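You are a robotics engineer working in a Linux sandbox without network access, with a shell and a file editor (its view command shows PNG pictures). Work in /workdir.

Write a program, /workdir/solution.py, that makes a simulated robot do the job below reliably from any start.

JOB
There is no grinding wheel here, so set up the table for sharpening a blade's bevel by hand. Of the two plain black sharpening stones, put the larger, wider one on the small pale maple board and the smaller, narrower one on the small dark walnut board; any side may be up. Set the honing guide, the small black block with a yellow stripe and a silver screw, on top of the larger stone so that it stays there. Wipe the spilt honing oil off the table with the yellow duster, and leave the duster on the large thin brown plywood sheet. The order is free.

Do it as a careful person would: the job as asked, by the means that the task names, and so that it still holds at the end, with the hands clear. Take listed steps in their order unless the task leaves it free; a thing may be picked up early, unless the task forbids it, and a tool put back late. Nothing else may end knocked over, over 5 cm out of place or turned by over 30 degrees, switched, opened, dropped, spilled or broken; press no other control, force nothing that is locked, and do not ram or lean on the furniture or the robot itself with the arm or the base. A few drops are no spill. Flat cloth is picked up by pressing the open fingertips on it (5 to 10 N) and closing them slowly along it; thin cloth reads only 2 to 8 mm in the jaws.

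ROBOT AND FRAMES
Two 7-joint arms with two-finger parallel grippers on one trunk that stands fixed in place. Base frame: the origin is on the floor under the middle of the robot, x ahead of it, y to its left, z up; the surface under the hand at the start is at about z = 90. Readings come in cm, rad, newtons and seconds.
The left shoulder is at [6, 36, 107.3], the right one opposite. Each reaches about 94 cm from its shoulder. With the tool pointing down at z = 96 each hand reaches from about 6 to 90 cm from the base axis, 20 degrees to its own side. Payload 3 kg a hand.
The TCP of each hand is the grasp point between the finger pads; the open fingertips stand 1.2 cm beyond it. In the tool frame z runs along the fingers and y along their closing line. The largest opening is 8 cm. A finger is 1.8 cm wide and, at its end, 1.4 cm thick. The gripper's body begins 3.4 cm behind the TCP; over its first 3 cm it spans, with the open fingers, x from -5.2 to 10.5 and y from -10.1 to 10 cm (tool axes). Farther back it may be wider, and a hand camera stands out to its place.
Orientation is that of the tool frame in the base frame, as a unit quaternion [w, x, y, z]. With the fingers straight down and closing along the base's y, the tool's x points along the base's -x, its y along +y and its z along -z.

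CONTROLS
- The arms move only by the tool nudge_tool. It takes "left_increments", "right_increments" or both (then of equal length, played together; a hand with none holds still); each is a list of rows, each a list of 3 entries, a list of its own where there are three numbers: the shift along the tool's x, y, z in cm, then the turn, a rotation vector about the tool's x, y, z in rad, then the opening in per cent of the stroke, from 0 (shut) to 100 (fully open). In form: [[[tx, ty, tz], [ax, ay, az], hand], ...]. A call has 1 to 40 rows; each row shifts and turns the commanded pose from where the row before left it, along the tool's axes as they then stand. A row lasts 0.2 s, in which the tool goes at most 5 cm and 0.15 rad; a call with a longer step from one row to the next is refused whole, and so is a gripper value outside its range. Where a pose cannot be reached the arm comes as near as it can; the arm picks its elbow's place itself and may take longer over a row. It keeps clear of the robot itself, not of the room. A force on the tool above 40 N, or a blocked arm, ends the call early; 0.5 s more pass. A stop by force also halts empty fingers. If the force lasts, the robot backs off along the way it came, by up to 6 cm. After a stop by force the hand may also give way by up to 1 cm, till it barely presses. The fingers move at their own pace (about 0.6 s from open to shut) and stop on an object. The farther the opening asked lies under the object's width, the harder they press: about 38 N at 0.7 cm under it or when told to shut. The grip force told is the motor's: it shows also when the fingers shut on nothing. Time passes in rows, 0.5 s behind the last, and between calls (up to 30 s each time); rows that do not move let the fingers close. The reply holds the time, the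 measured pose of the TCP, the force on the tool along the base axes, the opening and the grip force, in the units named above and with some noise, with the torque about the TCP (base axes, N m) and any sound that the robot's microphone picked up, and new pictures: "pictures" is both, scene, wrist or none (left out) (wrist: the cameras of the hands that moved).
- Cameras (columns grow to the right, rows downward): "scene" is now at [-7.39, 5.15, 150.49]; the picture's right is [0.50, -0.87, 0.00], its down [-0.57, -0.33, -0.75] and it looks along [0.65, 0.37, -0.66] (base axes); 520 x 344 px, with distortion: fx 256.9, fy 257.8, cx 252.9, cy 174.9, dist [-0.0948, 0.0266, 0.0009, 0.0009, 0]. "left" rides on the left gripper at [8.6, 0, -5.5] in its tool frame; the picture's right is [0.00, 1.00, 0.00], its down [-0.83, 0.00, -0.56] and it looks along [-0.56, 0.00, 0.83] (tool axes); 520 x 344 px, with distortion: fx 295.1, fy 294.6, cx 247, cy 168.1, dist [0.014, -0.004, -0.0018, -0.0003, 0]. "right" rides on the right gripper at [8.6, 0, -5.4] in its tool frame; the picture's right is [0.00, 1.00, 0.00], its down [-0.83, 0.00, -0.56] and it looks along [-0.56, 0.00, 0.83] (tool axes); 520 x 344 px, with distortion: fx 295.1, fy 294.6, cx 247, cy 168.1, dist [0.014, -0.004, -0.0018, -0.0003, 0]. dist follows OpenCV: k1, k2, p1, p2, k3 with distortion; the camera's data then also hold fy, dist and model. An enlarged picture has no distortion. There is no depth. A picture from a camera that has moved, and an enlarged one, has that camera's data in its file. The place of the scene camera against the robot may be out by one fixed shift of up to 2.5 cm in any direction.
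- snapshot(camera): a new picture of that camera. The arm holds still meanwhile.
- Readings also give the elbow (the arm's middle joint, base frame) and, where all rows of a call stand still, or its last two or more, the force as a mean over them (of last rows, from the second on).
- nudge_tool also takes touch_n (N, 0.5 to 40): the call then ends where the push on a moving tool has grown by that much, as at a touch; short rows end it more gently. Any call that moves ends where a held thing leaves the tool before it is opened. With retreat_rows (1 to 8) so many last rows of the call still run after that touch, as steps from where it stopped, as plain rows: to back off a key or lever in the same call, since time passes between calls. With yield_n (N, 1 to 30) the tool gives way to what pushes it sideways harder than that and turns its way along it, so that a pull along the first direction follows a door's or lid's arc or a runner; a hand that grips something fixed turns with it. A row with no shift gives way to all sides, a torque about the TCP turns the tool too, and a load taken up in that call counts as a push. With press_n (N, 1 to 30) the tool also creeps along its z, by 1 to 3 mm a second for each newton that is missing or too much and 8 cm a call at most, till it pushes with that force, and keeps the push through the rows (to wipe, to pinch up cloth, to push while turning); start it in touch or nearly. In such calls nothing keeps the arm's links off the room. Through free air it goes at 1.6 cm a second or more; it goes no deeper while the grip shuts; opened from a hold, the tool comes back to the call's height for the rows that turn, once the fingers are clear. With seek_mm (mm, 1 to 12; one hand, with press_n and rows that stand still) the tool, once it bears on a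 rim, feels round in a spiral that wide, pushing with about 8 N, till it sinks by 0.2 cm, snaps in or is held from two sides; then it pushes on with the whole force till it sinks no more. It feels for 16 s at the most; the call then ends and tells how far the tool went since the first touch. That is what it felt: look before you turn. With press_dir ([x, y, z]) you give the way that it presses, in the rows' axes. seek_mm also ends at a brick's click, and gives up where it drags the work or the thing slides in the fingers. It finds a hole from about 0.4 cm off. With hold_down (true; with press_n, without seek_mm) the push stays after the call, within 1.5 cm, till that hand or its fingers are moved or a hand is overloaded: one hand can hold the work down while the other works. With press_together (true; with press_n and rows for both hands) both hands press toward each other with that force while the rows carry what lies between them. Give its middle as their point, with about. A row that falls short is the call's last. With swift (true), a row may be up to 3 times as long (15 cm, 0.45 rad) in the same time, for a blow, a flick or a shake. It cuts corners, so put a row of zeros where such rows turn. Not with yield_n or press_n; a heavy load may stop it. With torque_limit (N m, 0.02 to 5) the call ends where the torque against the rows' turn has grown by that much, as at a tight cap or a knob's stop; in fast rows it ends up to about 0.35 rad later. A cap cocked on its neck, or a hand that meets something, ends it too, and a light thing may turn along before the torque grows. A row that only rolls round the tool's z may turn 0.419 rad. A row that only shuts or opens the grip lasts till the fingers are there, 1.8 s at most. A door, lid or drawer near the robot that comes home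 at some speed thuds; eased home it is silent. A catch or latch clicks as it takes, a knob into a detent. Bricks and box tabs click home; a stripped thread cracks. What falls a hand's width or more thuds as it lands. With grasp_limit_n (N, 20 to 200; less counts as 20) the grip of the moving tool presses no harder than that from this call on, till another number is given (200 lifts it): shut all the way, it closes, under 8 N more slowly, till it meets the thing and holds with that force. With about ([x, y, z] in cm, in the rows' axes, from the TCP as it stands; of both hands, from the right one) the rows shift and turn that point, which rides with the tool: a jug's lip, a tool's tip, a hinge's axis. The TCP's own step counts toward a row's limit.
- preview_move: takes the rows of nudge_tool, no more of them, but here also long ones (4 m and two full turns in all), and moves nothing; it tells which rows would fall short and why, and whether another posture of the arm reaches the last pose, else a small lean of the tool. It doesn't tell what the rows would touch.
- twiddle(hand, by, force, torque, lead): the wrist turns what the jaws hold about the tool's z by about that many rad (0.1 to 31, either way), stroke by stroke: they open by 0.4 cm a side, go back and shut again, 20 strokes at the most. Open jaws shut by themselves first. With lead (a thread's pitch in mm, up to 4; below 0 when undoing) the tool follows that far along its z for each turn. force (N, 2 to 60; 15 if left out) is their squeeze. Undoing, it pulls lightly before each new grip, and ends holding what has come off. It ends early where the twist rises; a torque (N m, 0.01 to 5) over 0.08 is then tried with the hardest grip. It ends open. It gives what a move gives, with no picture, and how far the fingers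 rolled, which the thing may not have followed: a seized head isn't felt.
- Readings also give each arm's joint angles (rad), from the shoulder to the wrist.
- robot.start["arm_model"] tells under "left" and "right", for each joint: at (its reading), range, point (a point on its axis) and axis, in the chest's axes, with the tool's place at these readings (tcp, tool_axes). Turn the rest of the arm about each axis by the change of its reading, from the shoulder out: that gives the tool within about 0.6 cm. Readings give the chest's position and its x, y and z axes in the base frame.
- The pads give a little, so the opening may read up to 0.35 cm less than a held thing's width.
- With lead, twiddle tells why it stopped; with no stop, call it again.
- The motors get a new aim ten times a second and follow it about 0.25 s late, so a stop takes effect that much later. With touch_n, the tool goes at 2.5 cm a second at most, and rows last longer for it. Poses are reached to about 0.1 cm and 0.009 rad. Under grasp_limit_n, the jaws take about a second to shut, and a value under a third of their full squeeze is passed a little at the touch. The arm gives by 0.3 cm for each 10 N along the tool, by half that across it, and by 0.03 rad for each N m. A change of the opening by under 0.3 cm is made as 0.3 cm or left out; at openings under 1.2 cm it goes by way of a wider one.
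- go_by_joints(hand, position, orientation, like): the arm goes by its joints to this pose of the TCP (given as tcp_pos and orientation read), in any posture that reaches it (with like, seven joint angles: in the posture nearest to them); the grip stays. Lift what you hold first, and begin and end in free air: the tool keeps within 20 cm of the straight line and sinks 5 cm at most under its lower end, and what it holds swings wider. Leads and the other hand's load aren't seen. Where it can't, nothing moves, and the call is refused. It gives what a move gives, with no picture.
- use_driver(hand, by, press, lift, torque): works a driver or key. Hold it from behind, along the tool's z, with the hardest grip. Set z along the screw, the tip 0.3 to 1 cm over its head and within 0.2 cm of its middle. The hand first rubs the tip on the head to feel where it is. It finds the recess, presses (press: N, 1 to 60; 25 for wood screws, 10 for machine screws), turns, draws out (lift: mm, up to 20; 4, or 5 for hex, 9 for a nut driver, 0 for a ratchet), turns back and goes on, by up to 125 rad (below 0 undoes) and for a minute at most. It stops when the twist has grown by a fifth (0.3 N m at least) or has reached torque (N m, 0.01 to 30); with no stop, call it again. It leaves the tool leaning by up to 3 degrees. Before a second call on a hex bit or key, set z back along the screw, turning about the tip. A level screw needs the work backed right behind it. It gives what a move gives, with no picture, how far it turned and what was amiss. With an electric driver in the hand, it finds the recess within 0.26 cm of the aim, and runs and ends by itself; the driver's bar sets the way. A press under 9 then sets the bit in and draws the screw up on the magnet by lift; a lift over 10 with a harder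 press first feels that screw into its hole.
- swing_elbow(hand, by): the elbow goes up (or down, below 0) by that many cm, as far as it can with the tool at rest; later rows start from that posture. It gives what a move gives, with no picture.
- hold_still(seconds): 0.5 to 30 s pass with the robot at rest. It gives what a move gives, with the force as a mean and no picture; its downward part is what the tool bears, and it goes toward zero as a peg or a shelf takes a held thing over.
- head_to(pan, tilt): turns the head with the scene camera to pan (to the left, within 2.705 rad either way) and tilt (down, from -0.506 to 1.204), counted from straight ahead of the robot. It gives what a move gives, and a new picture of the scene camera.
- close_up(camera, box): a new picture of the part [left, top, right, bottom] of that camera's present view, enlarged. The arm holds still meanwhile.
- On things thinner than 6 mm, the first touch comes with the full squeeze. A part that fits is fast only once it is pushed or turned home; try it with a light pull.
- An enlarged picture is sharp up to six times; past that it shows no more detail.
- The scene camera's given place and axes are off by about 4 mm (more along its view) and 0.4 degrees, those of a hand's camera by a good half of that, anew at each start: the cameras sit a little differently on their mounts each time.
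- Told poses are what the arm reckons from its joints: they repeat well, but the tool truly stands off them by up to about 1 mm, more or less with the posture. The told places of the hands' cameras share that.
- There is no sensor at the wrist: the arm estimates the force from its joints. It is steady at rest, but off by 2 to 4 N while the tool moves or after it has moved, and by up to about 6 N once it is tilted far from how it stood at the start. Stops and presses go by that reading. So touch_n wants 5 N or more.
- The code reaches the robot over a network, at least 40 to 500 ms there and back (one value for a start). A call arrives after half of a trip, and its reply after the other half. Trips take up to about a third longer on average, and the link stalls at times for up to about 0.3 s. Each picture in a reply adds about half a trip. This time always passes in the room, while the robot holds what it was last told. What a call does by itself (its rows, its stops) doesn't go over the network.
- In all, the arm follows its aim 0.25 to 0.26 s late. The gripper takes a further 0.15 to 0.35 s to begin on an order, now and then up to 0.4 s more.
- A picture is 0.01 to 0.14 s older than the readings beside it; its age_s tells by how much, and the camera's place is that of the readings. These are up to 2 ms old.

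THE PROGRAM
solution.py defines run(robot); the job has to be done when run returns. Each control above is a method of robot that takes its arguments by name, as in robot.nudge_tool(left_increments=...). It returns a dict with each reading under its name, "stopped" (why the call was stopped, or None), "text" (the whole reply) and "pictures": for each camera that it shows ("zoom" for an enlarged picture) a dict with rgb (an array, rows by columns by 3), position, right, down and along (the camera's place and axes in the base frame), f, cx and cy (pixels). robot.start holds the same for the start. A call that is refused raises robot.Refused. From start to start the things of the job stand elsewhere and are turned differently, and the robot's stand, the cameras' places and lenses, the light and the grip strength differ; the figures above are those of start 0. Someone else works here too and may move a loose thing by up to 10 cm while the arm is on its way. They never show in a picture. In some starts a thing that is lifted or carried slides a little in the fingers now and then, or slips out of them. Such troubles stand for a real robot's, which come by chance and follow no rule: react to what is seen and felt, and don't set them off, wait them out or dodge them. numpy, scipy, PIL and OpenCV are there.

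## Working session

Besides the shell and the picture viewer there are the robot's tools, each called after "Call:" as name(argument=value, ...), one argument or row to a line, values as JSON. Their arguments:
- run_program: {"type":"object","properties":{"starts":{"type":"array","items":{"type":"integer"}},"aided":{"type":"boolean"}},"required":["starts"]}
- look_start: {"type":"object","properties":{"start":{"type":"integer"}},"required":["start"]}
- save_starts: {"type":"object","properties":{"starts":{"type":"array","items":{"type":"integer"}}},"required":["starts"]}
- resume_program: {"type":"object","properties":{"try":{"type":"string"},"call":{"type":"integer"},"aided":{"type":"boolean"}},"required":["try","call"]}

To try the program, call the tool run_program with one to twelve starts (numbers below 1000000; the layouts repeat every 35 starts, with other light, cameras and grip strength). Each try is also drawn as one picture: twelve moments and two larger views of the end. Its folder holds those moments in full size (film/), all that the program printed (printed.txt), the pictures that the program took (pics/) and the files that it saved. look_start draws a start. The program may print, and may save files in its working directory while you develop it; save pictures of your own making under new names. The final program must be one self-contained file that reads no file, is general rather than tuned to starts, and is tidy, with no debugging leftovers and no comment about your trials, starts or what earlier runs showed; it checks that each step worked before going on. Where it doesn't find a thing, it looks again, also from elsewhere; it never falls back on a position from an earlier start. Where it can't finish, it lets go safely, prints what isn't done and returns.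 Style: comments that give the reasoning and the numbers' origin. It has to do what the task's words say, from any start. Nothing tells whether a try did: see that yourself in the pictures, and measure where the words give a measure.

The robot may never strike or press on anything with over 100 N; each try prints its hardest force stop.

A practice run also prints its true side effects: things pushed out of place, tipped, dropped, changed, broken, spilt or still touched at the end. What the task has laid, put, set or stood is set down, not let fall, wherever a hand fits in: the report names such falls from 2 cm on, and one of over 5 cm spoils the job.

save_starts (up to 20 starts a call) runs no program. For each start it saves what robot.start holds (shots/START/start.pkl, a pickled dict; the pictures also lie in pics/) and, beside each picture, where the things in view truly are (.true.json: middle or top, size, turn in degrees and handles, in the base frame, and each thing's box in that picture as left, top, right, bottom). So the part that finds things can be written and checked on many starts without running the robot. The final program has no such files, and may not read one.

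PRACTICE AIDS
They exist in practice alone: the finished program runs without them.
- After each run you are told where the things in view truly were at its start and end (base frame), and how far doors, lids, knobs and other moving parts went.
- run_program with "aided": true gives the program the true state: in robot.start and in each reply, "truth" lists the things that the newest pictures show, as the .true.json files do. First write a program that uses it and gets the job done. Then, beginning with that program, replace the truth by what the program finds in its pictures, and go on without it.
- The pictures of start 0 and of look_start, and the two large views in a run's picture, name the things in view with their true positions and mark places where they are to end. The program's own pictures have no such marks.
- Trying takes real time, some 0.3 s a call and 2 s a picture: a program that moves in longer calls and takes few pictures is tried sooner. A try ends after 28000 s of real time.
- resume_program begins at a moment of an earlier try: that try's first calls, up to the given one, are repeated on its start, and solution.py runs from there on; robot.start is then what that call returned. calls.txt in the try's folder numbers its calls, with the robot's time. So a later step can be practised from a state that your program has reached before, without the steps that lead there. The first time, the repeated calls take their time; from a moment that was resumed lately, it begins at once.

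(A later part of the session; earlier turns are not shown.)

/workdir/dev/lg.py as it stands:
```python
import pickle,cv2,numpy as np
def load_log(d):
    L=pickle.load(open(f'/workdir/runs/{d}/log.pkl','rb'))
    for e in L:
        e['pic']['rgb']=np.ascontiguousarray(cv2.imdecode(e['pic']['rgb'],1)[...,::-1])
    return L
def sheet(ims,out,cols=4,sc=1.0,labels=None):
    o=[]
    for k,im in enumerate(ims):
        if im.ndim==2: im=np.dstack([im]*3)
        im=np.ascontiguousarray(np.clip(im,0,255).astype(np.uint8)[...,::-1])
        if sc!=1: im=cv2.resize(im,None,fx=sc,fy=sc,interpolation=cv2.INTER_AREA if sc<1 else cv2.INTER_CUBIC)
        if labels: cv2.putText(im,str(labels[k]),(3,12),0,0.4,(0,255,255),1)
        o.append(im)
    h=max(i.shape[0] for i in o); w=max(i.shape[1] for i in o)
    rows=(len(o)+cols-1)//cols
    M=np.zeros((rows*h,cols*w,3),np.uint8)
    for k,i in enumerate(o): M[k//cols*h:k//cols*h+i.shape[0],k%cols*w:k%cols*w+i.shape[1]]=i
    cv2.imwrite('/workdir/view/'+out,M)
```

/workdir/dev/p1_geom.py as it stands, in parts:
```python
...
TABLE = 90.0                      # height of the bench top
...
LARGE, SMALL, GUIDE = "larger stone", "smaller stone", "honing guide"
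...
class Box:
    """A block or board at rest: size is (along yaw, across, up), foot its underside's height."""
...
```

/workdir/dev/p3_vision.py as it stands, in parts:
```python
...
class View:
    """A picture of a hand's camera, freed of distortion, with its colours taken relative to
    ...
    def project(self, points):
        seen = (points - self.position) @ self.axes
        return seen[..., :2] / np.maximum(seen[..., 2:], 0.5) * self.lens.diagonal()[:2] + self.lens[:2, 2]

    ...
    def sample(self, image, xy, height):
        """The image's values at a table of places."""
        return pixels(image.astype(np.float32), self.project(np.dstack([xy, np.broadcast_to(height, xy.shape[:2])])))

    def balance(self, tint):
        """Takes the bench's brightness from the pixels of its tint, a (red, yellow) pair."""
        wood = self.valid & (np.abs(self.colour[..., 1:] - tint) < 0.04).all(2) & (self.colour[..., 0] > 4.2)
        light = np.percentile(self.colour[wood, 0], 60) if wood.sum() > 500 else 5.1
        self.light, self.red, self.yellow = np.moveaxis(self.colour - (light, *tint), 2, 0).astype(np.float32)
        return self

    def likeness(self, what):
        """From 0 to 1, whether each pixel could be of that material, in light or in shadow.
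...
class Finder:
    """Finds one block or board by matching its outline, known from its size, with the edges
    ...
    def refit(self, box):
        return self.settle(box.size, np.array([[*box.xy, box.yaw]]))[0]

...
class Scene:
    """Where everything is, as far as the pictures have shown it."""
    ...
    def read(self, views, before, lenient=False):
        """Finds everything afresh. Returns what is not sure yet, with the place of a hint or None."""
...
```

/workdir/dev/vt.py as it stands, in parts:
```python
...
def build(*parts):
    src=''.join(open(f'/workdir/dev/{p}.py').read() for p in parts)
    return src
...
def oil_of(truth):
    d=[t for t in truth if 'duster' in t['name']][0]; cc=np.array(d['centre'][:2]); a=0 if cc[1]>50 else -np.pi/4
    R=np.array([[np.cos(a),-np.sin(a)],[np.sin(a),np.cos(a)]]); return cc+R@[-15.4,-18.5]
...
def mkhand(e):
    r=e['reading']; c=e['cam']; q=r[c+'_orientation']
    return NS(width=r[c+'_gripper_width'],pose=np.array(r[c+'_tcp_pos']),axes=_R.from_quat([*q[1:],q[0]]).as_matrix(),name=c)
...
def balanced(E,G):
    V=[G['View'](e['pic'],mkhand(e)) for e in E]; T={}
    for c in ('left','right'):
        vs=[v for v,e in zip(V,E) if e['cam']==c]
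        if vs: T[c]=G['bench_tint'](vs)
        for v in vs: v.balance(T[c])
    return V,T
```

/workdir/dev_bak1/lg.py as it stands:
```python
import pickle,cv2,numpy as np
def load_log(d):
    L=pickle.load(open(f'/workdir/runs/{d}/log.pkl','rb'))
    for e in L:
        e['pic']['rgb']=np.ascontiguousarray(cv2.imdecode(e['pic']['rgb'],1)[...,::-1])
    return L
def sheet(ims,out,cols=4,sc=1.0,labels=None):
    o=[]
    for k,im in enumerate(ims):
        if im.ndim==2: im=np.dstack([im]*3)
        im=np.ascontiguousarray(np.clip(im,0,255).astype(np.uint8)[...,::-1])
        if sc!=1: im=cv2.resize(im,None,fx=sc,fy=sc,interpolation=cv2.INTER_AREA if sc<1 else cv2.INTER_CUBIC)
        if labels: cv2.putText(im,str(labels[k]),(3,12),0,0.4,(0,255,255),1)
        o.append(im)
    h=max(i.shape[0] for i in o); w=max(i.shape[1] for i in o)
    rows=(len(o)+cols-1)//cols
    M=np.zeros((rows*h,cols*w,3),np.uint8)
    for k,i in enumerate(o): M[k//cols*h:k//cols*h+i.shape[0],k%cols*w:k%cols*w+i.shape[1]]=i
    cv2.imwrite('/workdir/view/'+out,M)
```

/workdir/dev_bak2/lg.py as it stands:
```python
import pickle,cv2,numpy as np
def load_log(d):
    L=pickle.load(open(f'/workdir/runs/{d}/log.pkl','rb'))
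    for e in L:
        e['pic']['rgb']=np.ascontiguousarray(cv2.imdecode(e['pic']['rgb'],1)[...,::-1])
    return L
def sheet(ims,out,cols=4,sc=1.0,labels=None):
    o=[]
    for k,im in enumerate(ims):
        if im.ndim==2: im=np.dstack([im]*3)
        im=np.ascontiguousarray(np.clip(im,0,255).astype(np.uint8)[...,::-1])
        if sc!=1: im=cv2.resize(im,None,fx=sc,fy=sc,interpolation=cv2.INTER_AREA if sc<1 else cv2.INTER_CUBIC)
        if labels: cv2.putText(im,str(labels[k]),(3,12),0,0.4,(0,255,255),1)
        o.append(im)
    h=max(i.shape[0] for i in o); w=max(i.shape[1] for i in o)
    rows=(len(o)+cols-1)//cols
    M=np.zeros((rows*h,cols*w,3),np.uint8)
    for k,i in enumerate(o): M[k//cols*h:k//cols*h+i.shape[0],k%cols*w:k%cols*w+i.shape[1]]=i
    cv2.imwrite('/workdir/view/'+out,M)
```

Call:
run_program(
  starts=[86,83,89,82,88,74,70,72,75,77,73,78],
  aided=true,
)

```text
start 86: the program ran to its end; ended at 277 s after 118 calls; force stops 0; side effects: none; picture: runs/011_start86/film.png
truly, at the start (base frame, cm): sharpening stone middle [60.2, -3.7, 95.4], turned 57.0 degrees; figured maple sample middle [72.1, -25.5, 90.9], turned -135.0 degrees; sharpening stone middle [66.8, -15.3, 95.2], turned 53.0 degrees; walnut cover plate middle [82.9, -6.2, 90.6], turned 40.0 degrees; honing guide middle [48.2, -15.9, 92.2], turned 30.0 degrees; yellow duster middle [93.5, 5.5, 90.4], its own corners [[90.9, 21.3, 90.6], [78.2, 3.9, 90.5], [96.2, -9.5, 90.5], [108.9, 7.0, 90.6]], 95% lying open; thin plywood offcut middle [50.6, -40.7, 90.3], turned -50.0 degrees
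truly, at the end (base frame, cm): sharpening stone middle [72.3, -25.6, 97.2], turned 62.0 degrees; figured maple sample middle [72.1, -25.5, 90.9], turned -135.0 degrees; sharpening stone middle [83.3, -6.0, 96.4], turned 99.0 degrees; walnut cover plate middle [82.9, -6.2, 90.6], turned 40.0 degrees; honing guide middle [72.4, -25.5, 104.8], turned 61.0 degrees; yellow duster middle [49.2, -42.4, 92.4], its own corners [[44.7, -35.5, 90.9], [47.3, -35.3, 92.3], [48.4, -39.6, 90.9], [52.9, -45.3, 90.9]], 28% lying open; thin plywood offcut middle [50.6, -40.7, 90.3], turned -50.0 degrees
truly, parts that move: bevel tongue turns from 0 (shut) to 175 (open) degrees: 9 at the start, 9 to 9 on the way, 9 at the end

start 83: the program ran to its end; ended at 291 s after 118 calls; force stops 0; side effects: none; picture: runs/011_start83/film.png
truly, at the start (base frame, cm): sharpening stone middle [63.6, -0.3, 95.4], turned -43.0 degrees; figured maple sample middle [69.8, -23.8, 90.9], turned 73.0 degrees; sharpening stone middle [59.1, -15.1, 95.2], turned -167.0 degrees; walnut cover plate middle [80.0, -11.3, 90.6], turned -127.0 degrees; honing guide middle [46.1, -20.9, 92.2], turned 167.0 degrees; yellow duster middle [93.5, 5.5, 90.4], its own corners [[90.8, 21.4, 90.6], [78.2, 3.9, 90.5], [96.1, -9.5, 90.5], [108.9, 7.1, 90.6]], 96% lying open; thin plywood offcut middle [53.0, -41.7, 90.3], turned -45.0 degrees
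truly, at the end (base frame, cm): sharpening stone middle [69.8, -23.8, 97.2], turned -46.0 degrees; figured maple sample middle [69.8, -23.8, 90.9], turned 73.0 degrees; sharpening stone middle [80.4, -11.1, 96.4], turned -173.0 degrees; walnut cover plate middle [80.0, -11.3, 90.6], turned -127.0 degrees; honing guide middle [69.7, -23.8, 104.8], turned 130.0 degrees; yellow duster middle [51.8, -40.9, 92.9], its own corners [[48.0, -37.3, 92.2], [50.1, -34.8, 90.9], [52.2, -48.0, 90.9], [53.7, -38.6, 90.9]], 28% lying open; thin plywood offcut middle [53.0, -41.7, 90.3], turned -45.0 degrees
truly, parts that move: bevel tongue turns from 0 (shut) to 175 (open) degrees: 9 at the start, 9 to 9 on the way, 9 at the end

start 89: the program ran to its end; ended at 447 s after 203 calls; force stops 0; side effects: none; picture: runs/011_start89/film.png
truly, at the start (base frame, cm): sharpening stone middle [35.2, -24.5, 95.4], turned -98.0 degrees; figured maple sample middle [72.1, -25.4, 90.9], turned -135.0 degrees; sharpening stone middle [48.9, -12.6, 95.2], turned 122.0 degrees; walnut cover plate middle [83.8, -5.6, 90.6], turned 36.0 degrees; honing guide middle [58.5, -15.3, 92.2], turned -75.0 degrees; yellow duster middle [93.7, 5.7, 90.5], its own corners [[90.8, 21.4, 90.6], [78.5, 3.5, 90.4], [95.8, -9.2, 90.5], [109.1, 7.1, 90.6]], 95% lying open; thin plywood offcut middle [49.3, -44.0, 90.3], turned 132.0 degrees
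truly, at the end (base frame, cm): sharpening stone middle [72.1, -25.3, 97.2], turned 179.0 degrees; figured maple sample middle [72.1, -25.4, 90.9], turned -135.0 degrees; sharpening stone middle [84.3, -5.4, 96.4], turned -159.0 degrees; walnut cover plate middle [83.8, -5.6, 90.6], turned 36.0 degrees; honing guide middle [72.4, -25.1, 103.9], turned 1.0 degrees; yellow duster middle [49.2, -44.1, 93.1], its own corners [[46.6, -40.0, 91.4], [44.2, -40.9, 91.3], [46.3, -46.3, 92.2], [49.4, -46.8, 90.8]], 23% lying open; thin plywood offcut middle [49.3, -44.0, 90.3], turned 132.0 degrees
truly, parts that move: bevel tongue turns from 0 (shut) to 175 (open) degrees: 9 at the start, 9 to 9 on the way, 9 at the end
Trouble: the right hand stopped in row 13 (right hand): the held thing left the tool; the commanded pose is now the measured one.
Trouble: the honing guide is not where it was.

start 82: the program ran to its end; ended at 255 s after 123 calls; force stops 0; side effects: none; picture: runs/011_start82/film.png
truly, at the start (base frame, cm): sharpening stone middle [46.4, 38.1, 95.4], turned -31.0 degrees; figured maple sample middle [36.5, 45.3, 90.9], turned 178.0 degrees; sharpening stone middle [36.9, 61.7, 95.2], turned 82.0 degrees; walnut cover plate middle [53.3, 53.1, 90.6], turned -7.0 degrees; honing guide middle [29.9, 14.9, 92.2], turned 35.0 degrees; yellow duster middle [42.2, 80.0, 90.4], its own corners [[29.1, 89.3, 90.6], [32.6, 68.0, 90.5], [54.7, 71.3, 90.5], [52.0, 92.0, 90.6]], 96% lying open; thin plywood offcut middle [47.0, 18.0, 90.3], turned 0.0 degrees
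truly, at the end (base frame, cm): sharpening stone middle [36.6, 45.2, 97.2], turned 12.0 degrees; figured maple sample middle [36.5, 45.3, 90.9], turned 178.0 degrees; sharpening stone middle [52.7, 53.1, 96.4], turned 82.0 degrees; walnut cover plate middle [53.3, 53.1, 90.6], turned -7.0 degrees; honing guide middle [36.5, 45.2, 104.8], turned 11.0 degrees; yellow duster middle [47.4, 19.0, 92.2], its own corners [[37.7, 21.4, 90.9], [51.0, 13.3, 91.0], [49.4, 20.1, 90.9], [48.6, 27.5, 91.3]], 39% lying open; thin plywood offcut middle [47.0, 18.0, 90.3], turned 0.0 degrees
truly, parts that move: bevel locking knob turns from 0 (shut) to 120 (open) degrees: 0 at the start, 0 to 0 on the way, 0 at the end; bevel tongue turns from 0 (shut) to 175 (open) degrees: 9 at the start, 9 to 9 on the way, 9 at the end

start 88: the program ran to its end; ended at 240 s after 120 calls; force stops 0; side effects: none; picture: runs/011_start88/film.png
truly, at the start (base frame, cm): sharpening stone middle [28.2, 14.8, 95.4], turned 135.0 degrees; figured maple sample middle [57.9, 38.4, 90.9], turned -174.0 degrees; sharpening stone middle [28.1, 31.5, 95.2], turned -21.0 degrees; walnut cover plate middle [48.0, 60.0, 90.6], turned 92.0 degrees; honing guide middle [33.8, 36.3, 92.2], turned -107.0 degrees; yellow duster middle [47.2, 75.2, 90.5], its own corners [[34.1, 84.4, 90.6], [37.8, 63.2, 90.8], [59.5, 66.2, 90.5], [57.1, 87.1, 90.6]], 95% lying open; thin plywood offcut middle [50.7, 11.4, 90.3], turned 0.0 degrees
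truly, at the end (base frame, cm): sharpening stone middle [57.8, 38.5, 97.2], turned 141.0 degrees; figured maple sample middle [57.9, 38.4, 90.9], turned -174.0 degrees; sharpening stone middle [48.2, 60.3, 96.4], turned 8.0 degrees; walnut cover plate middle [48.0, 60.0, 90.6], turned 92.0 degrees; honing guide middle [57.7, 38.4, 104.8], turned 138.0 degrees; yellow duster middle [50.0, 12.4, 92.5], its own corners [[49.4, 4.8, 90.9], [47.1, 11.9, 91.0], [53.3, 16.9, 90.9], [42.6, 13.7, 90.9]], 28% lying open; thin plywood offcut middle [50.7, 11.4, 90.3], turned 0.0 degrees
truly, parts that move: bevel tongue turns from 0 (shut) to 175 (open) degrees: 9 at the start, 9 to 9 on the way, 9 at the end

start 74: the program ran to its end; ended at 325 s after 148 calls; force stops 0; side effects: none; picture: runs/011_start74/film.png
truly, at the start (base frame, cm): sharpening stone middle [33.5, 51.4, 95.4], turned 59.0 degrees; figured maple sample middle [49.0, 43.0, 90.9], turned -90.0 degrees; sharpening stone middle [42.6, 34.7, 95.2], turned 9.0 degrees; walnut cover plate middle [49.9, 62.7, 90.6], turned 157.0 degrees; honing guide middle [22.5, 17.1, 92.2], turned -113.0 degrees; yellow duster middle [42.1, 80.3, 90.5], its own corners [[28.8, 89.3, 90.6], [33.3, 68.2, 90.5], [54.1, 71.3, 90.5], [52.0, 92.0, 90.6]], 93% lying open; thin plywood offcut middle [43.0, 16.7, 90.3], turned -91.0 degrees
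truly, at the end (base frame, cm): sharpening stone middle [48.8, 43.3, 97.2], turned 44.0 degrees; figured maple sample middle [49.0, 43.0, 90.9], turned -90.0 degrees; sharpening stone middle [49.9, 63.0, 96.4], turned 5.0 degrees; walnut cover plate middle [49.9, 62.7, 90.6], turned 157.0 degrees; honing guide middle [48.6, 43.6, 104.8], turned -138.0 degrees; yellow duster middle [40.2, 17.9, 92.7], its own corners [[48.3, 23.6, 90.9], [34.3, 23.4, 90.9], [30.4, 13.1, 90.9], [40.7, 16.4, 90.9]], 32% lying open; thin plywood offcut middle [43.0, 16.7, 90.3], turned -91.0 degrees
truly, parts that move: bevel locking knob turns from 0 (shut) to 120 (open) degrees: 0 at the start, 0 to 0 on the way, 0 at the end; bevel tongue turns from 0 (shut) to 175 (open) degrees: 9 at the start, 9 to 9 on the way, 9 at the end

start 70: the program ran to its end; ended at 270 s after 118 calls; force stops 0; side effects: none; picture: runs/011_start70/film.png
truly, at the start (base frame, cm): sharpening stone middle [37.9, 36.6, 95.4], turned -88.0 degrees; figured maple sample middle [64.0, 33.0, 90.9], turned -90.0 degrees; sharpening stone middle [38.2, 60.5, 95.2], turned 128.0 degrees; walnut cover plate middle [63.5, 47.8, 90.6], turned 154.0 degrees; honing guide middle [38.8, 9.6, 92.2], turned -158.0 degrees; yellow duster middle [57.2, 70.0, 90.4], its own corners [[44.1, 79.3, 90.6], [47.6, 58.0, 90.5], [69.7, 61.3, 90.5], [67.0, 82.0, 90.6]], 96% lying open; thin plywood offcut middle [62.0, 8.0, 90.3], turned 0.0 degrees
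truly, at the end (base frame, cm): sharpening stone middle [63.6, 32.7, 97.2], turned -76.0 degrees; figured maple sample middle [64.0, 33.0, 90.9], turned -90.0 degrees; sharpening stone middle [63.1, 47.6, 96.4], turned 125.0 degrees; walnut cover plate middle [63.5, 47.8, 90.6], turned 154.0 degrees; honing guide middle [63.7, 32.6, 104.8], turned -77.0 degrees; yellow duster middle [61.1, 9.3, 92.5], its own corners [[50.4, 2.6, 90.9], [61.2, 4.8, 91.3], [64.3, 13.9, 90.9], [62.1, 16.5, 91.2]], 36% lying open; thin plywood offcut middle [62.0, 8.0, 90.3], turned 0.0 degrees
truly, parts that move: bevel tongue turns from 0 (shut) to 175 (open) degrees: 9 at the start, 9 to 9 on the way, 9 at the end

start 72: the program ran to its end; ended at 265 s after 118 calls; force stops 0; side effects: none; picture: runs/011_start72/film.png
truly, at the start (base frame, cm): sharpening stone middle [57.1, 14.4, 95.4], turned -116.0 degrees; figured maple sample middle [72.1, -4.2, 90.9], turned -135.0 degrees; sharpening stone middle [45.4, 2.0, 95.2], turned 65.0 degrees; walnut cover plate middle [81.3, 8.5, 90.6], turned -167.0 degrees; honing guide middle [60.8, 2.3, 92.2], turned -57.0 degrees; yellow duster middle [93.5, 26.7, 90.4], its own corners [[90.8, 42.6, 90.6], [78.2, 25.1, 90.5], [96.1, 11.7, 90.5], [108.9, 28.3, 90.6]], 96% lying open; thin plywood offcut middle [52.4, -18.2, 90.3], turned -42.0 degrees
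truly, at the end (base frame, cm): sharpening stone middle [72.0, -4.3, 97.2], turned -119.0 degrees; figured maple sample middle [72.1, -4.2, 90.9], turned -135.0 degrees; sharpening stone middle [81.5, 8.3, 96.4], turned 73.0 degrees; walnut cover plate middle [81.3, 8.5, 90.6], turned -167.0 degrees; honing guide middle [71.9, -4.1, 104.8], turned 61.0 degrees; yellow duster middle [50.7, -15.5, 92.8], its own corners [[49.3, -12.5, 91.2], [43.6, -18.3, 91.1], [47.2, -20.6, 90.9], [54.5, -9.5, 91.4]], 28% lying open; thin plywood offcut middle [52.4, -18.2, 90.3], turned -42.0 degrees
truly, parts that move: bevel tongue turns from 0 (shut) to 175 (open) degrees: 9 at the start, 9 to 9 on the way, 9 at the end

start 75: the program ran to its end; ended at 246 s after 117 calls; force stops 0; side effects: none; picture: runs/011_start75/film.png
truly, at the start (base frame, cm): sharpening stone middle [73.6, 11.0, 95.4], turned 129.0 degrees; figured maple sample middle [64.3, 2.3, 90.9], turned 83.0 degrees; sharpening stone middle [49.0, 6.7, 95.2], turned -24.0 degrees; walnut cover plate middle [88.9, 7.6, 90.6], turned -47.0 degrees; honing guide middle [36.3, -6.0, 92.2], turned -93.0 degrees; yellow duster middle [93.5, 26.9, 90.4], its own corners [[90.7, 42.7, 90.6], [78.7, 24.8, 90.5], [95.9, 11.9, 90.5], [108.9, 28.3, 90.6]], 94% lying open; thin plywood offcut middle [53.0, -20.5, 90.3], turned -45.0 degrees; guitar drawing middle [87.9, -33.2, 90.1], its own corners [[115.2, 25.0, 91.8], [33.7, -61.4, 97.0], [61.0, -90.5, 91.9], [144.7, -4.1, 92.2]], 100% lying open
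truly, at the end (base frame, cm): sharpening stone middle [64.5, 2.3, 97.2], turned 128.0 degrees; figured maple sample middle [64.3, 2.3, 90.9], turned 83.0 degrees; sharpening stone middle [89.0, 7.6, 96.4], turned -107.0 degrees; walnut cover plate middle [88.9, 7.6, 90.6], turned -47.0 degrees; honing guide middle [64.3, 2.1, 104.8], turned -52.0 degrees; yellow duster middle [50.8, -19.0, 92.6], its own corners [[51.8, -14.8, 90.9], [40.8, -17.9, 91.2], [46.0, -22.2, 90.9], [57.8, -17.2, 91.0]], 32% lying open; thin plywood offcut middle [53.0, -20.5, 90.3], turned -45.0 degrees
truly, parts that move: bevel tongue turns from 0 (shut) to 175 (open) degrees: 9 at the start, 9 to 9 on the way, 9 at the end

start 77: the program ran to its end; ended at 242 s after 117 calls; force stops 0; side effects: none; picture: runs/011_start77/film.png
truly, at the start (base frame, cm): sharpening stone middle [42.9, 34.8, 95.4], turned 155.0 degrees; figured maple sample middle [64.6, 31.2, 90.9], turned 91.0 degrees; sharpening stone middle [50.4, 33.2, 95.2], turned 107.0 degrees; walnut cover plate middle [61.4, 45.8, 90.6], turned 52.0 degrees; honing guide middle [43.7, 19.2, 92.2], turned -174.0 degrees; yellow duster middle [57.2, 70.0, 90.4], its own corners [[44.1, 79.3, 90.6], [47.6, 58.0, 90.5], [69.7, 61.3, 90.5], [67.0, 82.0, 90.6]], 96% lying open; thin plywood offcut middle [62.0, 8.0, 90.3], turned 0.0 degrees
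truly, at the end (base frame, cm): sharpening stone middle [64.3, 31.1, 97.2], turned 166.0 degrees; figured maple sample middle [64.6, 31.2, 90.9], turned 91.0 degrees; sharpening stone middle [61.2, 45.8, 96.4], turned 112.0 degrees; walnut cover plate middle [61.4, 45.8, 90.6], turned 52.0 degrees; honing guide middle [63.4, 31.3, 104.8], turned 168.0 degrees; yellow duster middle [63.1, 7.0, 92.8], its own corners [[55.3, 9.5, 90.9], [62.6, 1.3, 91.0], [70.2, 5.7, 90.9], [60.8, 9.4, 91.2]], 30% lying open; thin plywood offcut middle [62.0, 8.0, 90.3], turned 0.0 degrees
truly, parts that move: bevel tongue turns from 0 (shut) to 175 (open) degrees: 9 at the start, 9 to 9 on the way, 9 at the end

start 73: the program ran to its end; ended at 247 s after 120 calls; force stops 0; side effects: none; picture: runs/011_start73/film.png
truly, at the start (base frame, cm): sharpening stone middle [50.4, 5.2, 95.4], turned -166.0 degrees; figured maple sample middle [69.3, 0.8, 90.9], turned -36.0 degrees; sharpening stone middle [61.2, 6.6, 95.2], turned -115.0 degrees; walnut cover plate middle [85.8, 10.1, 90.6], turned -22.0 degrees; honing guide middle [46.0, -1.1, 92.2], turned -71.0 degrees; yellow duster middle [93.6, 27.0, 90.5], its own corners [[90.6, 42.8, 90.6], [78.8, 24.7, 90.5], [95.7, 12.2, 90.5], [108.9, 28.4, 90.6]], 94% lying open; thin plywood offcut middle [54.4, -18.3, 90.3], turned -47.0 degrees
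truly, at the end (base frame, cm): sharpening stone middle [69.5, 0.5, 97.2], turned -173.0 degrees; figured maple sample middle [69.3, 0.8, 90.9], turned -36.0 degrees; sharpening stone middle [85.8, 10.2, 96.4], turned -21.0 degrees; walnut cover plate middle [85.8, 10.1, 90.6], turned -22.0 degrees; honing guide middle [69.7, 0.4, 104.8], turned 9.0 degrees; yellow duster middle [52.8, -16.5, 92.5], its own corners [[50.8, -11.5, 91.8], [49.2, -21.7, 90.9], [49.3, -14.1, 90.9], [58.9, -11.3, 91.2]], 29% lying open; thin plywood offcut middle [54.4, -18.3, 90.3], turned -47.0 degrees
truly, parts that move: bevel tongue turns from 0 (shut) to 175 (open) degrees: 9 at the start, 9 to 9 on the way, 9 at the end; bevel locking knob turns from 0 (shut) to 120 (open) degrees: 0 at the start, 0 to 0 on the way, 0 at the end

start 78: the program ran to its end; ended at 228 s after 117 calls; force stops 0; side effects: none; picture: runs/011_start78/film.png
truly, at the start (base frame, cm): sharpening stone middle [45.8, 34.8, 95.4], turned -54.0 degrees; figured maple sample middle [57.1, 32.4, 90.9], turned -170.0 degrees; sharpening stone middle [33.0, 30.7, 95.2], turned -72.0 degrees; walnut cover plate middle [60.2, 50.7, 90.6], turned -151.0 degrees; honing guide middle [36.9, 10.6, 92.2], turned 51.0 degrees; yellow duster middle [52.2, 70.0, 90.4], its own corners [[39.1, 79.3, 90.6], [42.6, 58.0, 90.5], [64.7, 61.3, 90.5], [62.0, 82.0, 90.6]], 96% lying open; thin plywood offcut middle [57.0, 8.0, 90.3], turned 0.0 degrees
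truly, at the end (base frame, cm): sharpening stone middle [57.0, 32.3, 97.2], turned -66.0 degrees; figured maple sample middle [57.1, 32.4, 90.9], turned -170.0 degrees; sharpening stone middle [59.4, 50.4, 96.4], turned -74.0 degrees; walnut cover plate middle [60.2, 50.7, 90.6], turned -151.0 degrees; honing guide middle [57.0, 32.2, 104.8], turned 117.0 degrees; yellow duster middle [56.9, 8.2, 92.5], its own corners [[58.9, 0.1, 90.9], [59.7, 6.1, 90.9], [53.9, 11.2, 91.0], [49.9, 6.8, 91.1]], 29% lying open; thin plywood offcut middle [57.0, 8.0, 90.3], turned 0.0 degrees
truly, parts that move: bevel tongue turns from 0 (shut) to 175 (open) degrees: 9 at the start, 9 to 9 on the way, 9 at the end; bevel locking knob turns from 0 (shut) to 120 (open) degrees: 0 at the start, 0 to 0 on the way, 0 at the end
```

```bash
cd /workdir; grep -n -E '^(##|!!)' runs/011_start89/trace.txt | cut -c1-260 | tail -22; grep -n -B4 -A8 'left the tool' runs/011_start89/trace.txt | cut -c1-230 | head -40
```

```text
83:## look sm(84.3 -5.4 91.2 y21 h10.5)[e-0.0 -0.0 z0.0 a-0 t0]  
86:## look la(35.2 -24.6 90.0 y83 h10.8)[e0.0 -0.1 z0.0 a1 t0]  
88:## look la(35.2 -24.7 90.0 y83 h10.8)[e0.0 -0.2 z0.0 a1 t0]  
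90:## look la(35.4 -24.6 90.0 y82 h10.8)[e0.2 -0.1 z0.0 a0 t0]  
94:## look ma(72.0 -25.6 90.0 y-45 h1.8)[e-0.1 -0.2 z0.0 a-0 t0] HELD la(71.7 -25.5 94.3 y0 h10.8)[e-0.1 -0.1 z-0.1 a0 t1] 
100:## look la(72.0 -25.4 91.8 y-0 h10.8)[e-0.1 -0.1 z0.0 a1 t0]  
103:## look ho(58.5 -15.7 90.0 y-73 h3.0)[e0.0 -0.4 z0.0 a2 t0]  
105:## look ho(58.4 -15.3 90.0 y-74 h3.0)[e-0.1 0.0 z0.0 a1 t0]  
107:## look ho(58.4 -15.2 90.0 y-75 h3.0)[e-0.1 0.1 z0.0 a0 t0]  
111:!! set_down the right hand stopped in row 13 (right hand): the held thing left the tool; the commanded pose is now the measured one
112:!! move_block the right hand stopped in row 13 (right hand): the held thing left the tool; the commanded pose is now the measured one
121:## read 6 ma(71.8 -25.6 90.0 y-45 h1.8)[e-0.3 -0.2 z0.0 a0 t0] wa(83.1 -5.4 90.0 y-56 h1.2)[e-0.7 0.2 z0.0 a-2 t0] pl(48.8 -44.1 90.0 y42 h0.6)[e-0.5 -0.1 z0.0 a-0 t0] la(71.5 -25.4 91.8 y9 h10.8)[e-0.6 -0.1 z0.0 a10 t0] sm(83.9 -5.4 91.2 y26 h10.5)[e-0.4 
124:!! look_at the honing guide is not where it was
125:!! pick_up the honing guide is not where it was
126:!! move_block the honing guide is not where it was
133:## read 6 ma(71.8 -25.6 90.0 y-45 h1.8)[e-0.3 -0.2 z0.0 a0 t0] wa(83.1 -5.3 90.0 y-56 h1.2)[e-0.7 0.3 z0.0 a-2 t0] pl(48.9 -44.0 90.0 y42 h0.6)[e-0.4 -0.0 z0.0 a0 t0] la(71.5 -25.4 91.8 y9 h10.8)[e-0.6 -0.1 z0.0 a10 t0] sm(83.7 -5.4 91.2 y26 h10.5)[e-0.6 -
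136:## look ho(63.5 -14.7 90.0 y-2 h3.0)[e-0.5 -0.4 z0.0 a3 t90]  
138:## look ho(63.7 -14.8 90.0 y-5 h3.0)[e-0.3 -0.5 z0.0 a0 t90]  
140:## look ho(63.6 -14.1 90.0 y18 h3.0)[e-0.4 0.2 z0.0 a23 t90]  
144:## look la(72.1 -25.7 91.8 y1 h10.8)[e-0.0 -0.4 z0.0 a2 t0] HELD ho(70.7 -20.5 105.1 y8 h3.0)[e-0.1 -0.7 z-0.1 a0 t90] 
150:## look ho(77.3 -27.2 91.8 y3 h3.0)[e4.9 -2.1 z-10.8 a2 t90]  
158:## read 6 ma(71.8 -25.5 90.0 y-46 h1.8)[e-0.3 -0.1 z0.0 a-1 t0] wa(83.1 -5.4 90.0 y-54 h1.2)[e-0.7 0.2 z0.0 a-0 t0] pl(48.9 -44.1 90.0 y42 h0.6)[e-0.4 -0.1 z0.0 a0 t0] la(71.8 -25.5 91.8 y-13 h10.8)[e-0.3 -0.2 z0.0 a-12 t0] sm(83.9 -5.4 91.2 y25 h10.5)[e-0
106-134 t326 w693 r nudge play<pick_up<move_block p[58.36, -15.27, 91.84] F[-1.0, -1.3, 2.0] w6.8 el[21.19, -31.19, 135.81] q4 2.157 
107-## look ho(58.4 -15.2 90.0 y-75 h3.0)[e-0.1 0.1 z0.0 a0 t0]  
108-136 t329 w696 r nudge jaws<pick_up<move_block p[58.37, -15.26, 91.85] F[-0.7, -1.5, 2.2] w2.6 el[21.19, -31.19, 135.81] q4 2.159 
109-137 t331 w697 r nudge play<pick_up<move_block p[58.4, -15.25, 94.5] F[0.0, -0.3, -0.6] w2.6 el[19.89, -31.5, 136.51] q4 2.152 
110:138 t334 w701 r nudge play<carry<set_down p[65.32, -17.91, 106.84] F[-1.0, 0.2, 1.2] w0.0 el[20.71, -32.51, 136.3] q4 1.782 stopped in row 13 (right hand): the held thing left the tool; the commanded pose is now the measured o
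111:!! set_down the right hand stopped in row 13 (right hand): the held thing left the tool; the commanded pose is now the measured one
112:!! move_block the right hand stopped in row 13 (right hand): the held thing left the tool; the commanded pose is now the measured one
113-141 t338 w703 r nudge jaws<recover p[65.32, -17.92, 106.83] F[-0.5, -0.2, 0.8] w2.6 el[20.59, -32.5, 136.32] q4 1.784 
114-142 t340 w705 r nudge play<rise<recover p[65.32, -17.93, 119.01] F[-0.4, -0.1, 0.8] w2.6 el[19.71, -32.6, 136.7] q4 1.513 
115-143 t344 w707 r go_by travel<survey<_run_code p[58.0, -38.09, 133.99] F[-0.5, -0.2, 0.8] w2.6 el[15.81, -36.4, 138.41] q4 1.285 
116-144 t347 w709 l go_by travel<survey<_run_code p[54.21, 16.64, 134.05] F[-0.9, -0.2, 0.3] w4.98 el[15.01, 32.91, 138.49] q4 1.297 
117-146 t349 w711 r nudge play<look_around<survey p[51.94, -37.94, 134.03] F[1.6, -0.8, 0.6] w2.6 el[8.71, -36.4, 139.8] q4 1.552 
118-148 t351 w712 r nudge play<look_around<survey p[44.05, -37.51, 133.95] F[0.0, -0.6, -1.0] w2.6 el[7.2, -36.3, 139.91] q4 1.569 
119-151 t355 w715 l nudge play<look_around<survey p[48.71, 18.51, 133.98] F[-0.8, 0.1, -0.6] w4.98 el[8.4, 33.49, 139.81] q4 1.534 
120-153 t356 w717 l nudge play<look_around<survey p[41.28, 21.76, 133.93] F[0.3, -2.6, 1.7] w4.98 el[6.31, 33.71, 139.9] q4 1.574 
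```

View /workdir/runs/011_start89/film.png

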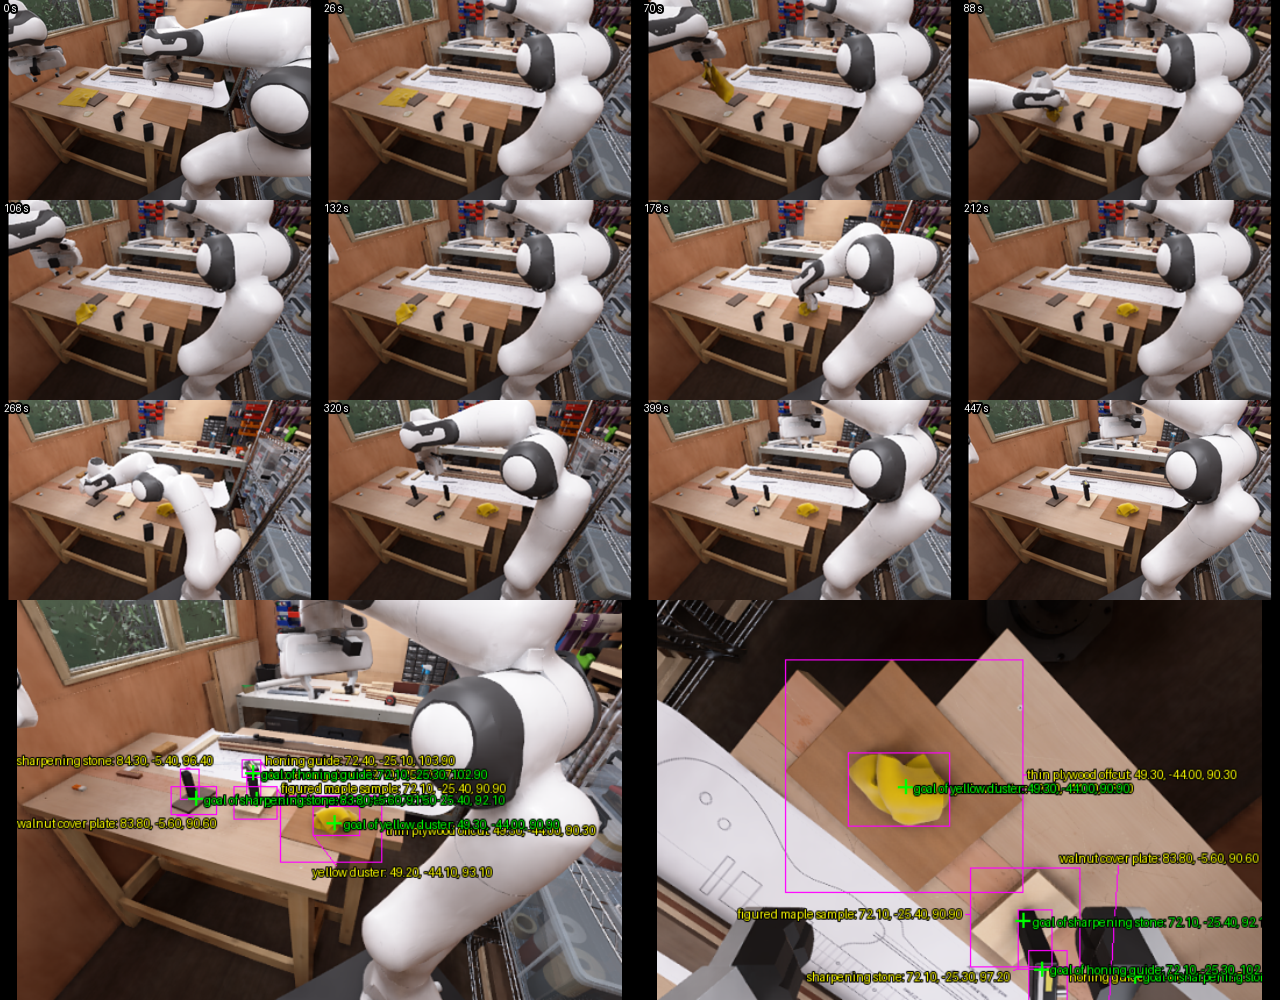

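```bash
cd /workdir && sed -n '121p;133p;158p' runs/011_start89/trace.txt | cut -c270-; sed -n '141,143p' runs/011_start89/trace.txt | cut -c1-120; cd dev; cat > t_oil.py <<'EOF'
"""oil place before/after, rectified from the survey pictures"""
from vt import *
exec(build('p1_geom','p2_arm','p3_vision'))
sets=sorted(os.path.basename(d) for d in glob.glob('/workdir/runs/'+sys.argv[1])); ims=[]; lab=[]
for d in sets:
    L=load_log(d); V0,T=balanced(L[1:9],globals()); S=Scene(); S.read(V0,{}) if not L[0]['truth'] else 0
    c=oil_of(L[0]['truth']) if L[0]['truth'] else S.spill.xy
    last=[e for e in L if 'look_around' in e['tag']][-6:]
    for E in (L[3:9],last):
        best=None
        for e in E:
            v=View(e['pic'],mkhand(e)); pl=c+np.stack(np.meshgrid(*[np.arange(-9,9,.1)]*2,indexing='ij'),-1)
            sc=v.sample(v.valid,pl,TABLE).mean()*100-np.linalg.norm(v.position[:2]-c)*.3
            if best is None or sc>best[0]: best=(sc,v.sample(cv2.undistort(e['pic']['rgb'],v.lens,np.array(e['pic']['dist'])),pl,TABLE))
        ims.append(best[1]); lab.append(d[9:])
sheet(ims,'oil.png',cols=8,labels=lab)
EOF
python3 t_oil.py '011_*'
```

```text
0] ho(63.5 -14.7 90.0 y-7 h3.0)[e-0.5 -0.4 z0.0 a-2 t90] cloth 114 [ 48.88471248 -44.46395512] oil 0.0 unsure []
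0] ho(63.5 -14.7 90.0 y-6 h3.0)[e-0.5 -0.4 z0.0 a-1 t90] cloth 113 [ 48.87954866 -44.50267983] oil 0.0 unsure []
a4 t0] ho(72.0 -25.5 102.6 y-89 h2.6)[e-0.4 -0.4 z0.0 a-0 t90] cloth 114 [ 48.90182841 -44.52264416] oil 0.0 unsure []
179 t411 w771 r nudge jaws<pick_up<move_block p[63.75, -14.75, 91.84] F[-0.1, -1.2, 1.9] w3.2 el[24.4, -29.59, 133.49] q
180 t412 w772 r nudge play<pick_up<move_block p[63.71, -14.83, 94.42] F[0.2, -0.3, -1.2] w3.2 el[23.3, -30.01, 134.31] q
181 t416 w775 r nudge play<carry<set_down p[70.66, -20.45, 107.02] F[-2.4, 0.4, -1.1] w3.2 el[24.5, -31.7, 133.92] q4 1.
```

View /workdir/view/oil.png

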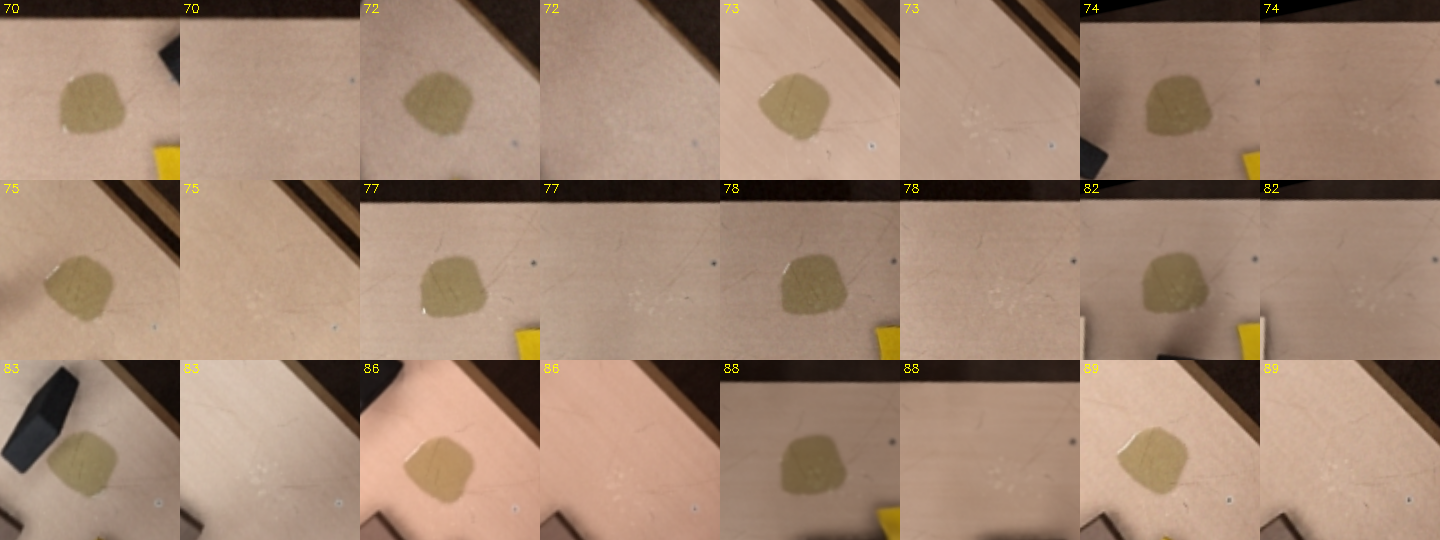

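```bash
cd /workdir/dev && cat > t_g3.py <<'EOF'
from vt import *
exec(build('p1_geom','p2_arm','p3_vision'))
L=load_log('011_start89'); V0,T=balanced(L[1:9],globals()); ims=[]; lab=[]
for i,e in enumerate(L):
    if e['n']<140: continue
    v=View(e['pic'],mkhand(e)).balance(T[e['cam']]); t=[t for t in e['truth'] or [] if t['name']=='honing guide']
    if not t: continue
    t=t[0]; b=Box(GUIDE,(7,3,2.6),np.array(t['centre'][:2]),np.radians(t['yaw']),t['foot_top_z'][0])
    uv=v.project(b.centre)
    if not(10<uv[0]<510 and 10<uv[1]<335) or ('around' in e['tag'] and 158<e['n']<170): continue
    S=2.2 if 'around' not in e['tag'] else 4; h=95
    M=np.array([[S,0,h-S*uv[0]],[0,S,h-S*uv[1]]]); im=cv2.undistort(e['pic']['rgb'],v.lens,np.array(e['pic']['dist']))
    ims+= [255*(cv2.warpAffine(im,M,(2*h,2*h))/255.)**.7, cv2.warpAffine(v.likeness(GUIDE)*255*v.valid,M,(2*h,2*h))]; lab+=[f"{e['n']} {e['tag'][:9]}",'']
    if 'around' not in e['tag']:
        th={n:Box(n,*x) for n,x in e['extra']['things'].items()}
        F=Finder([v],GUIDE,[x for x in th.values() if x.name!=GUIDE]); f=F.refit(th[GUIDE]); print(e['n'],'%.1f %.1f %.1f merit %.2f'%(f.found,f.wrong,f.seen,f.merit),t['size'],t['yaw'])
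sheet(ims,'g3.png',cols=8,labels=lab)
EOF
python3 t_g3.py
```

```text
157 9.3 4.8 20.0 merit 0.17 [7.0, 2.6, 4.5] -5.0
174 12.8 4.3 19.9 merit 0.33 [7.0, 2.6, 4.5] -5.0
176 11.9 4.1 18.4 merit 0.32 [7.0, 2.6, 4.5] -5.0
178 8.9 3.8 14.2 merit 0.25 [7.0, 2.6, 4.5] -5.0
182 0.0 4.7 4.7 merit -0.44 [7.0, 2.6, 4.5] 8.0
188 5.0 1.1 6.9 merit 0.30 [7.0, 2.6, 4.5] 1.0
```

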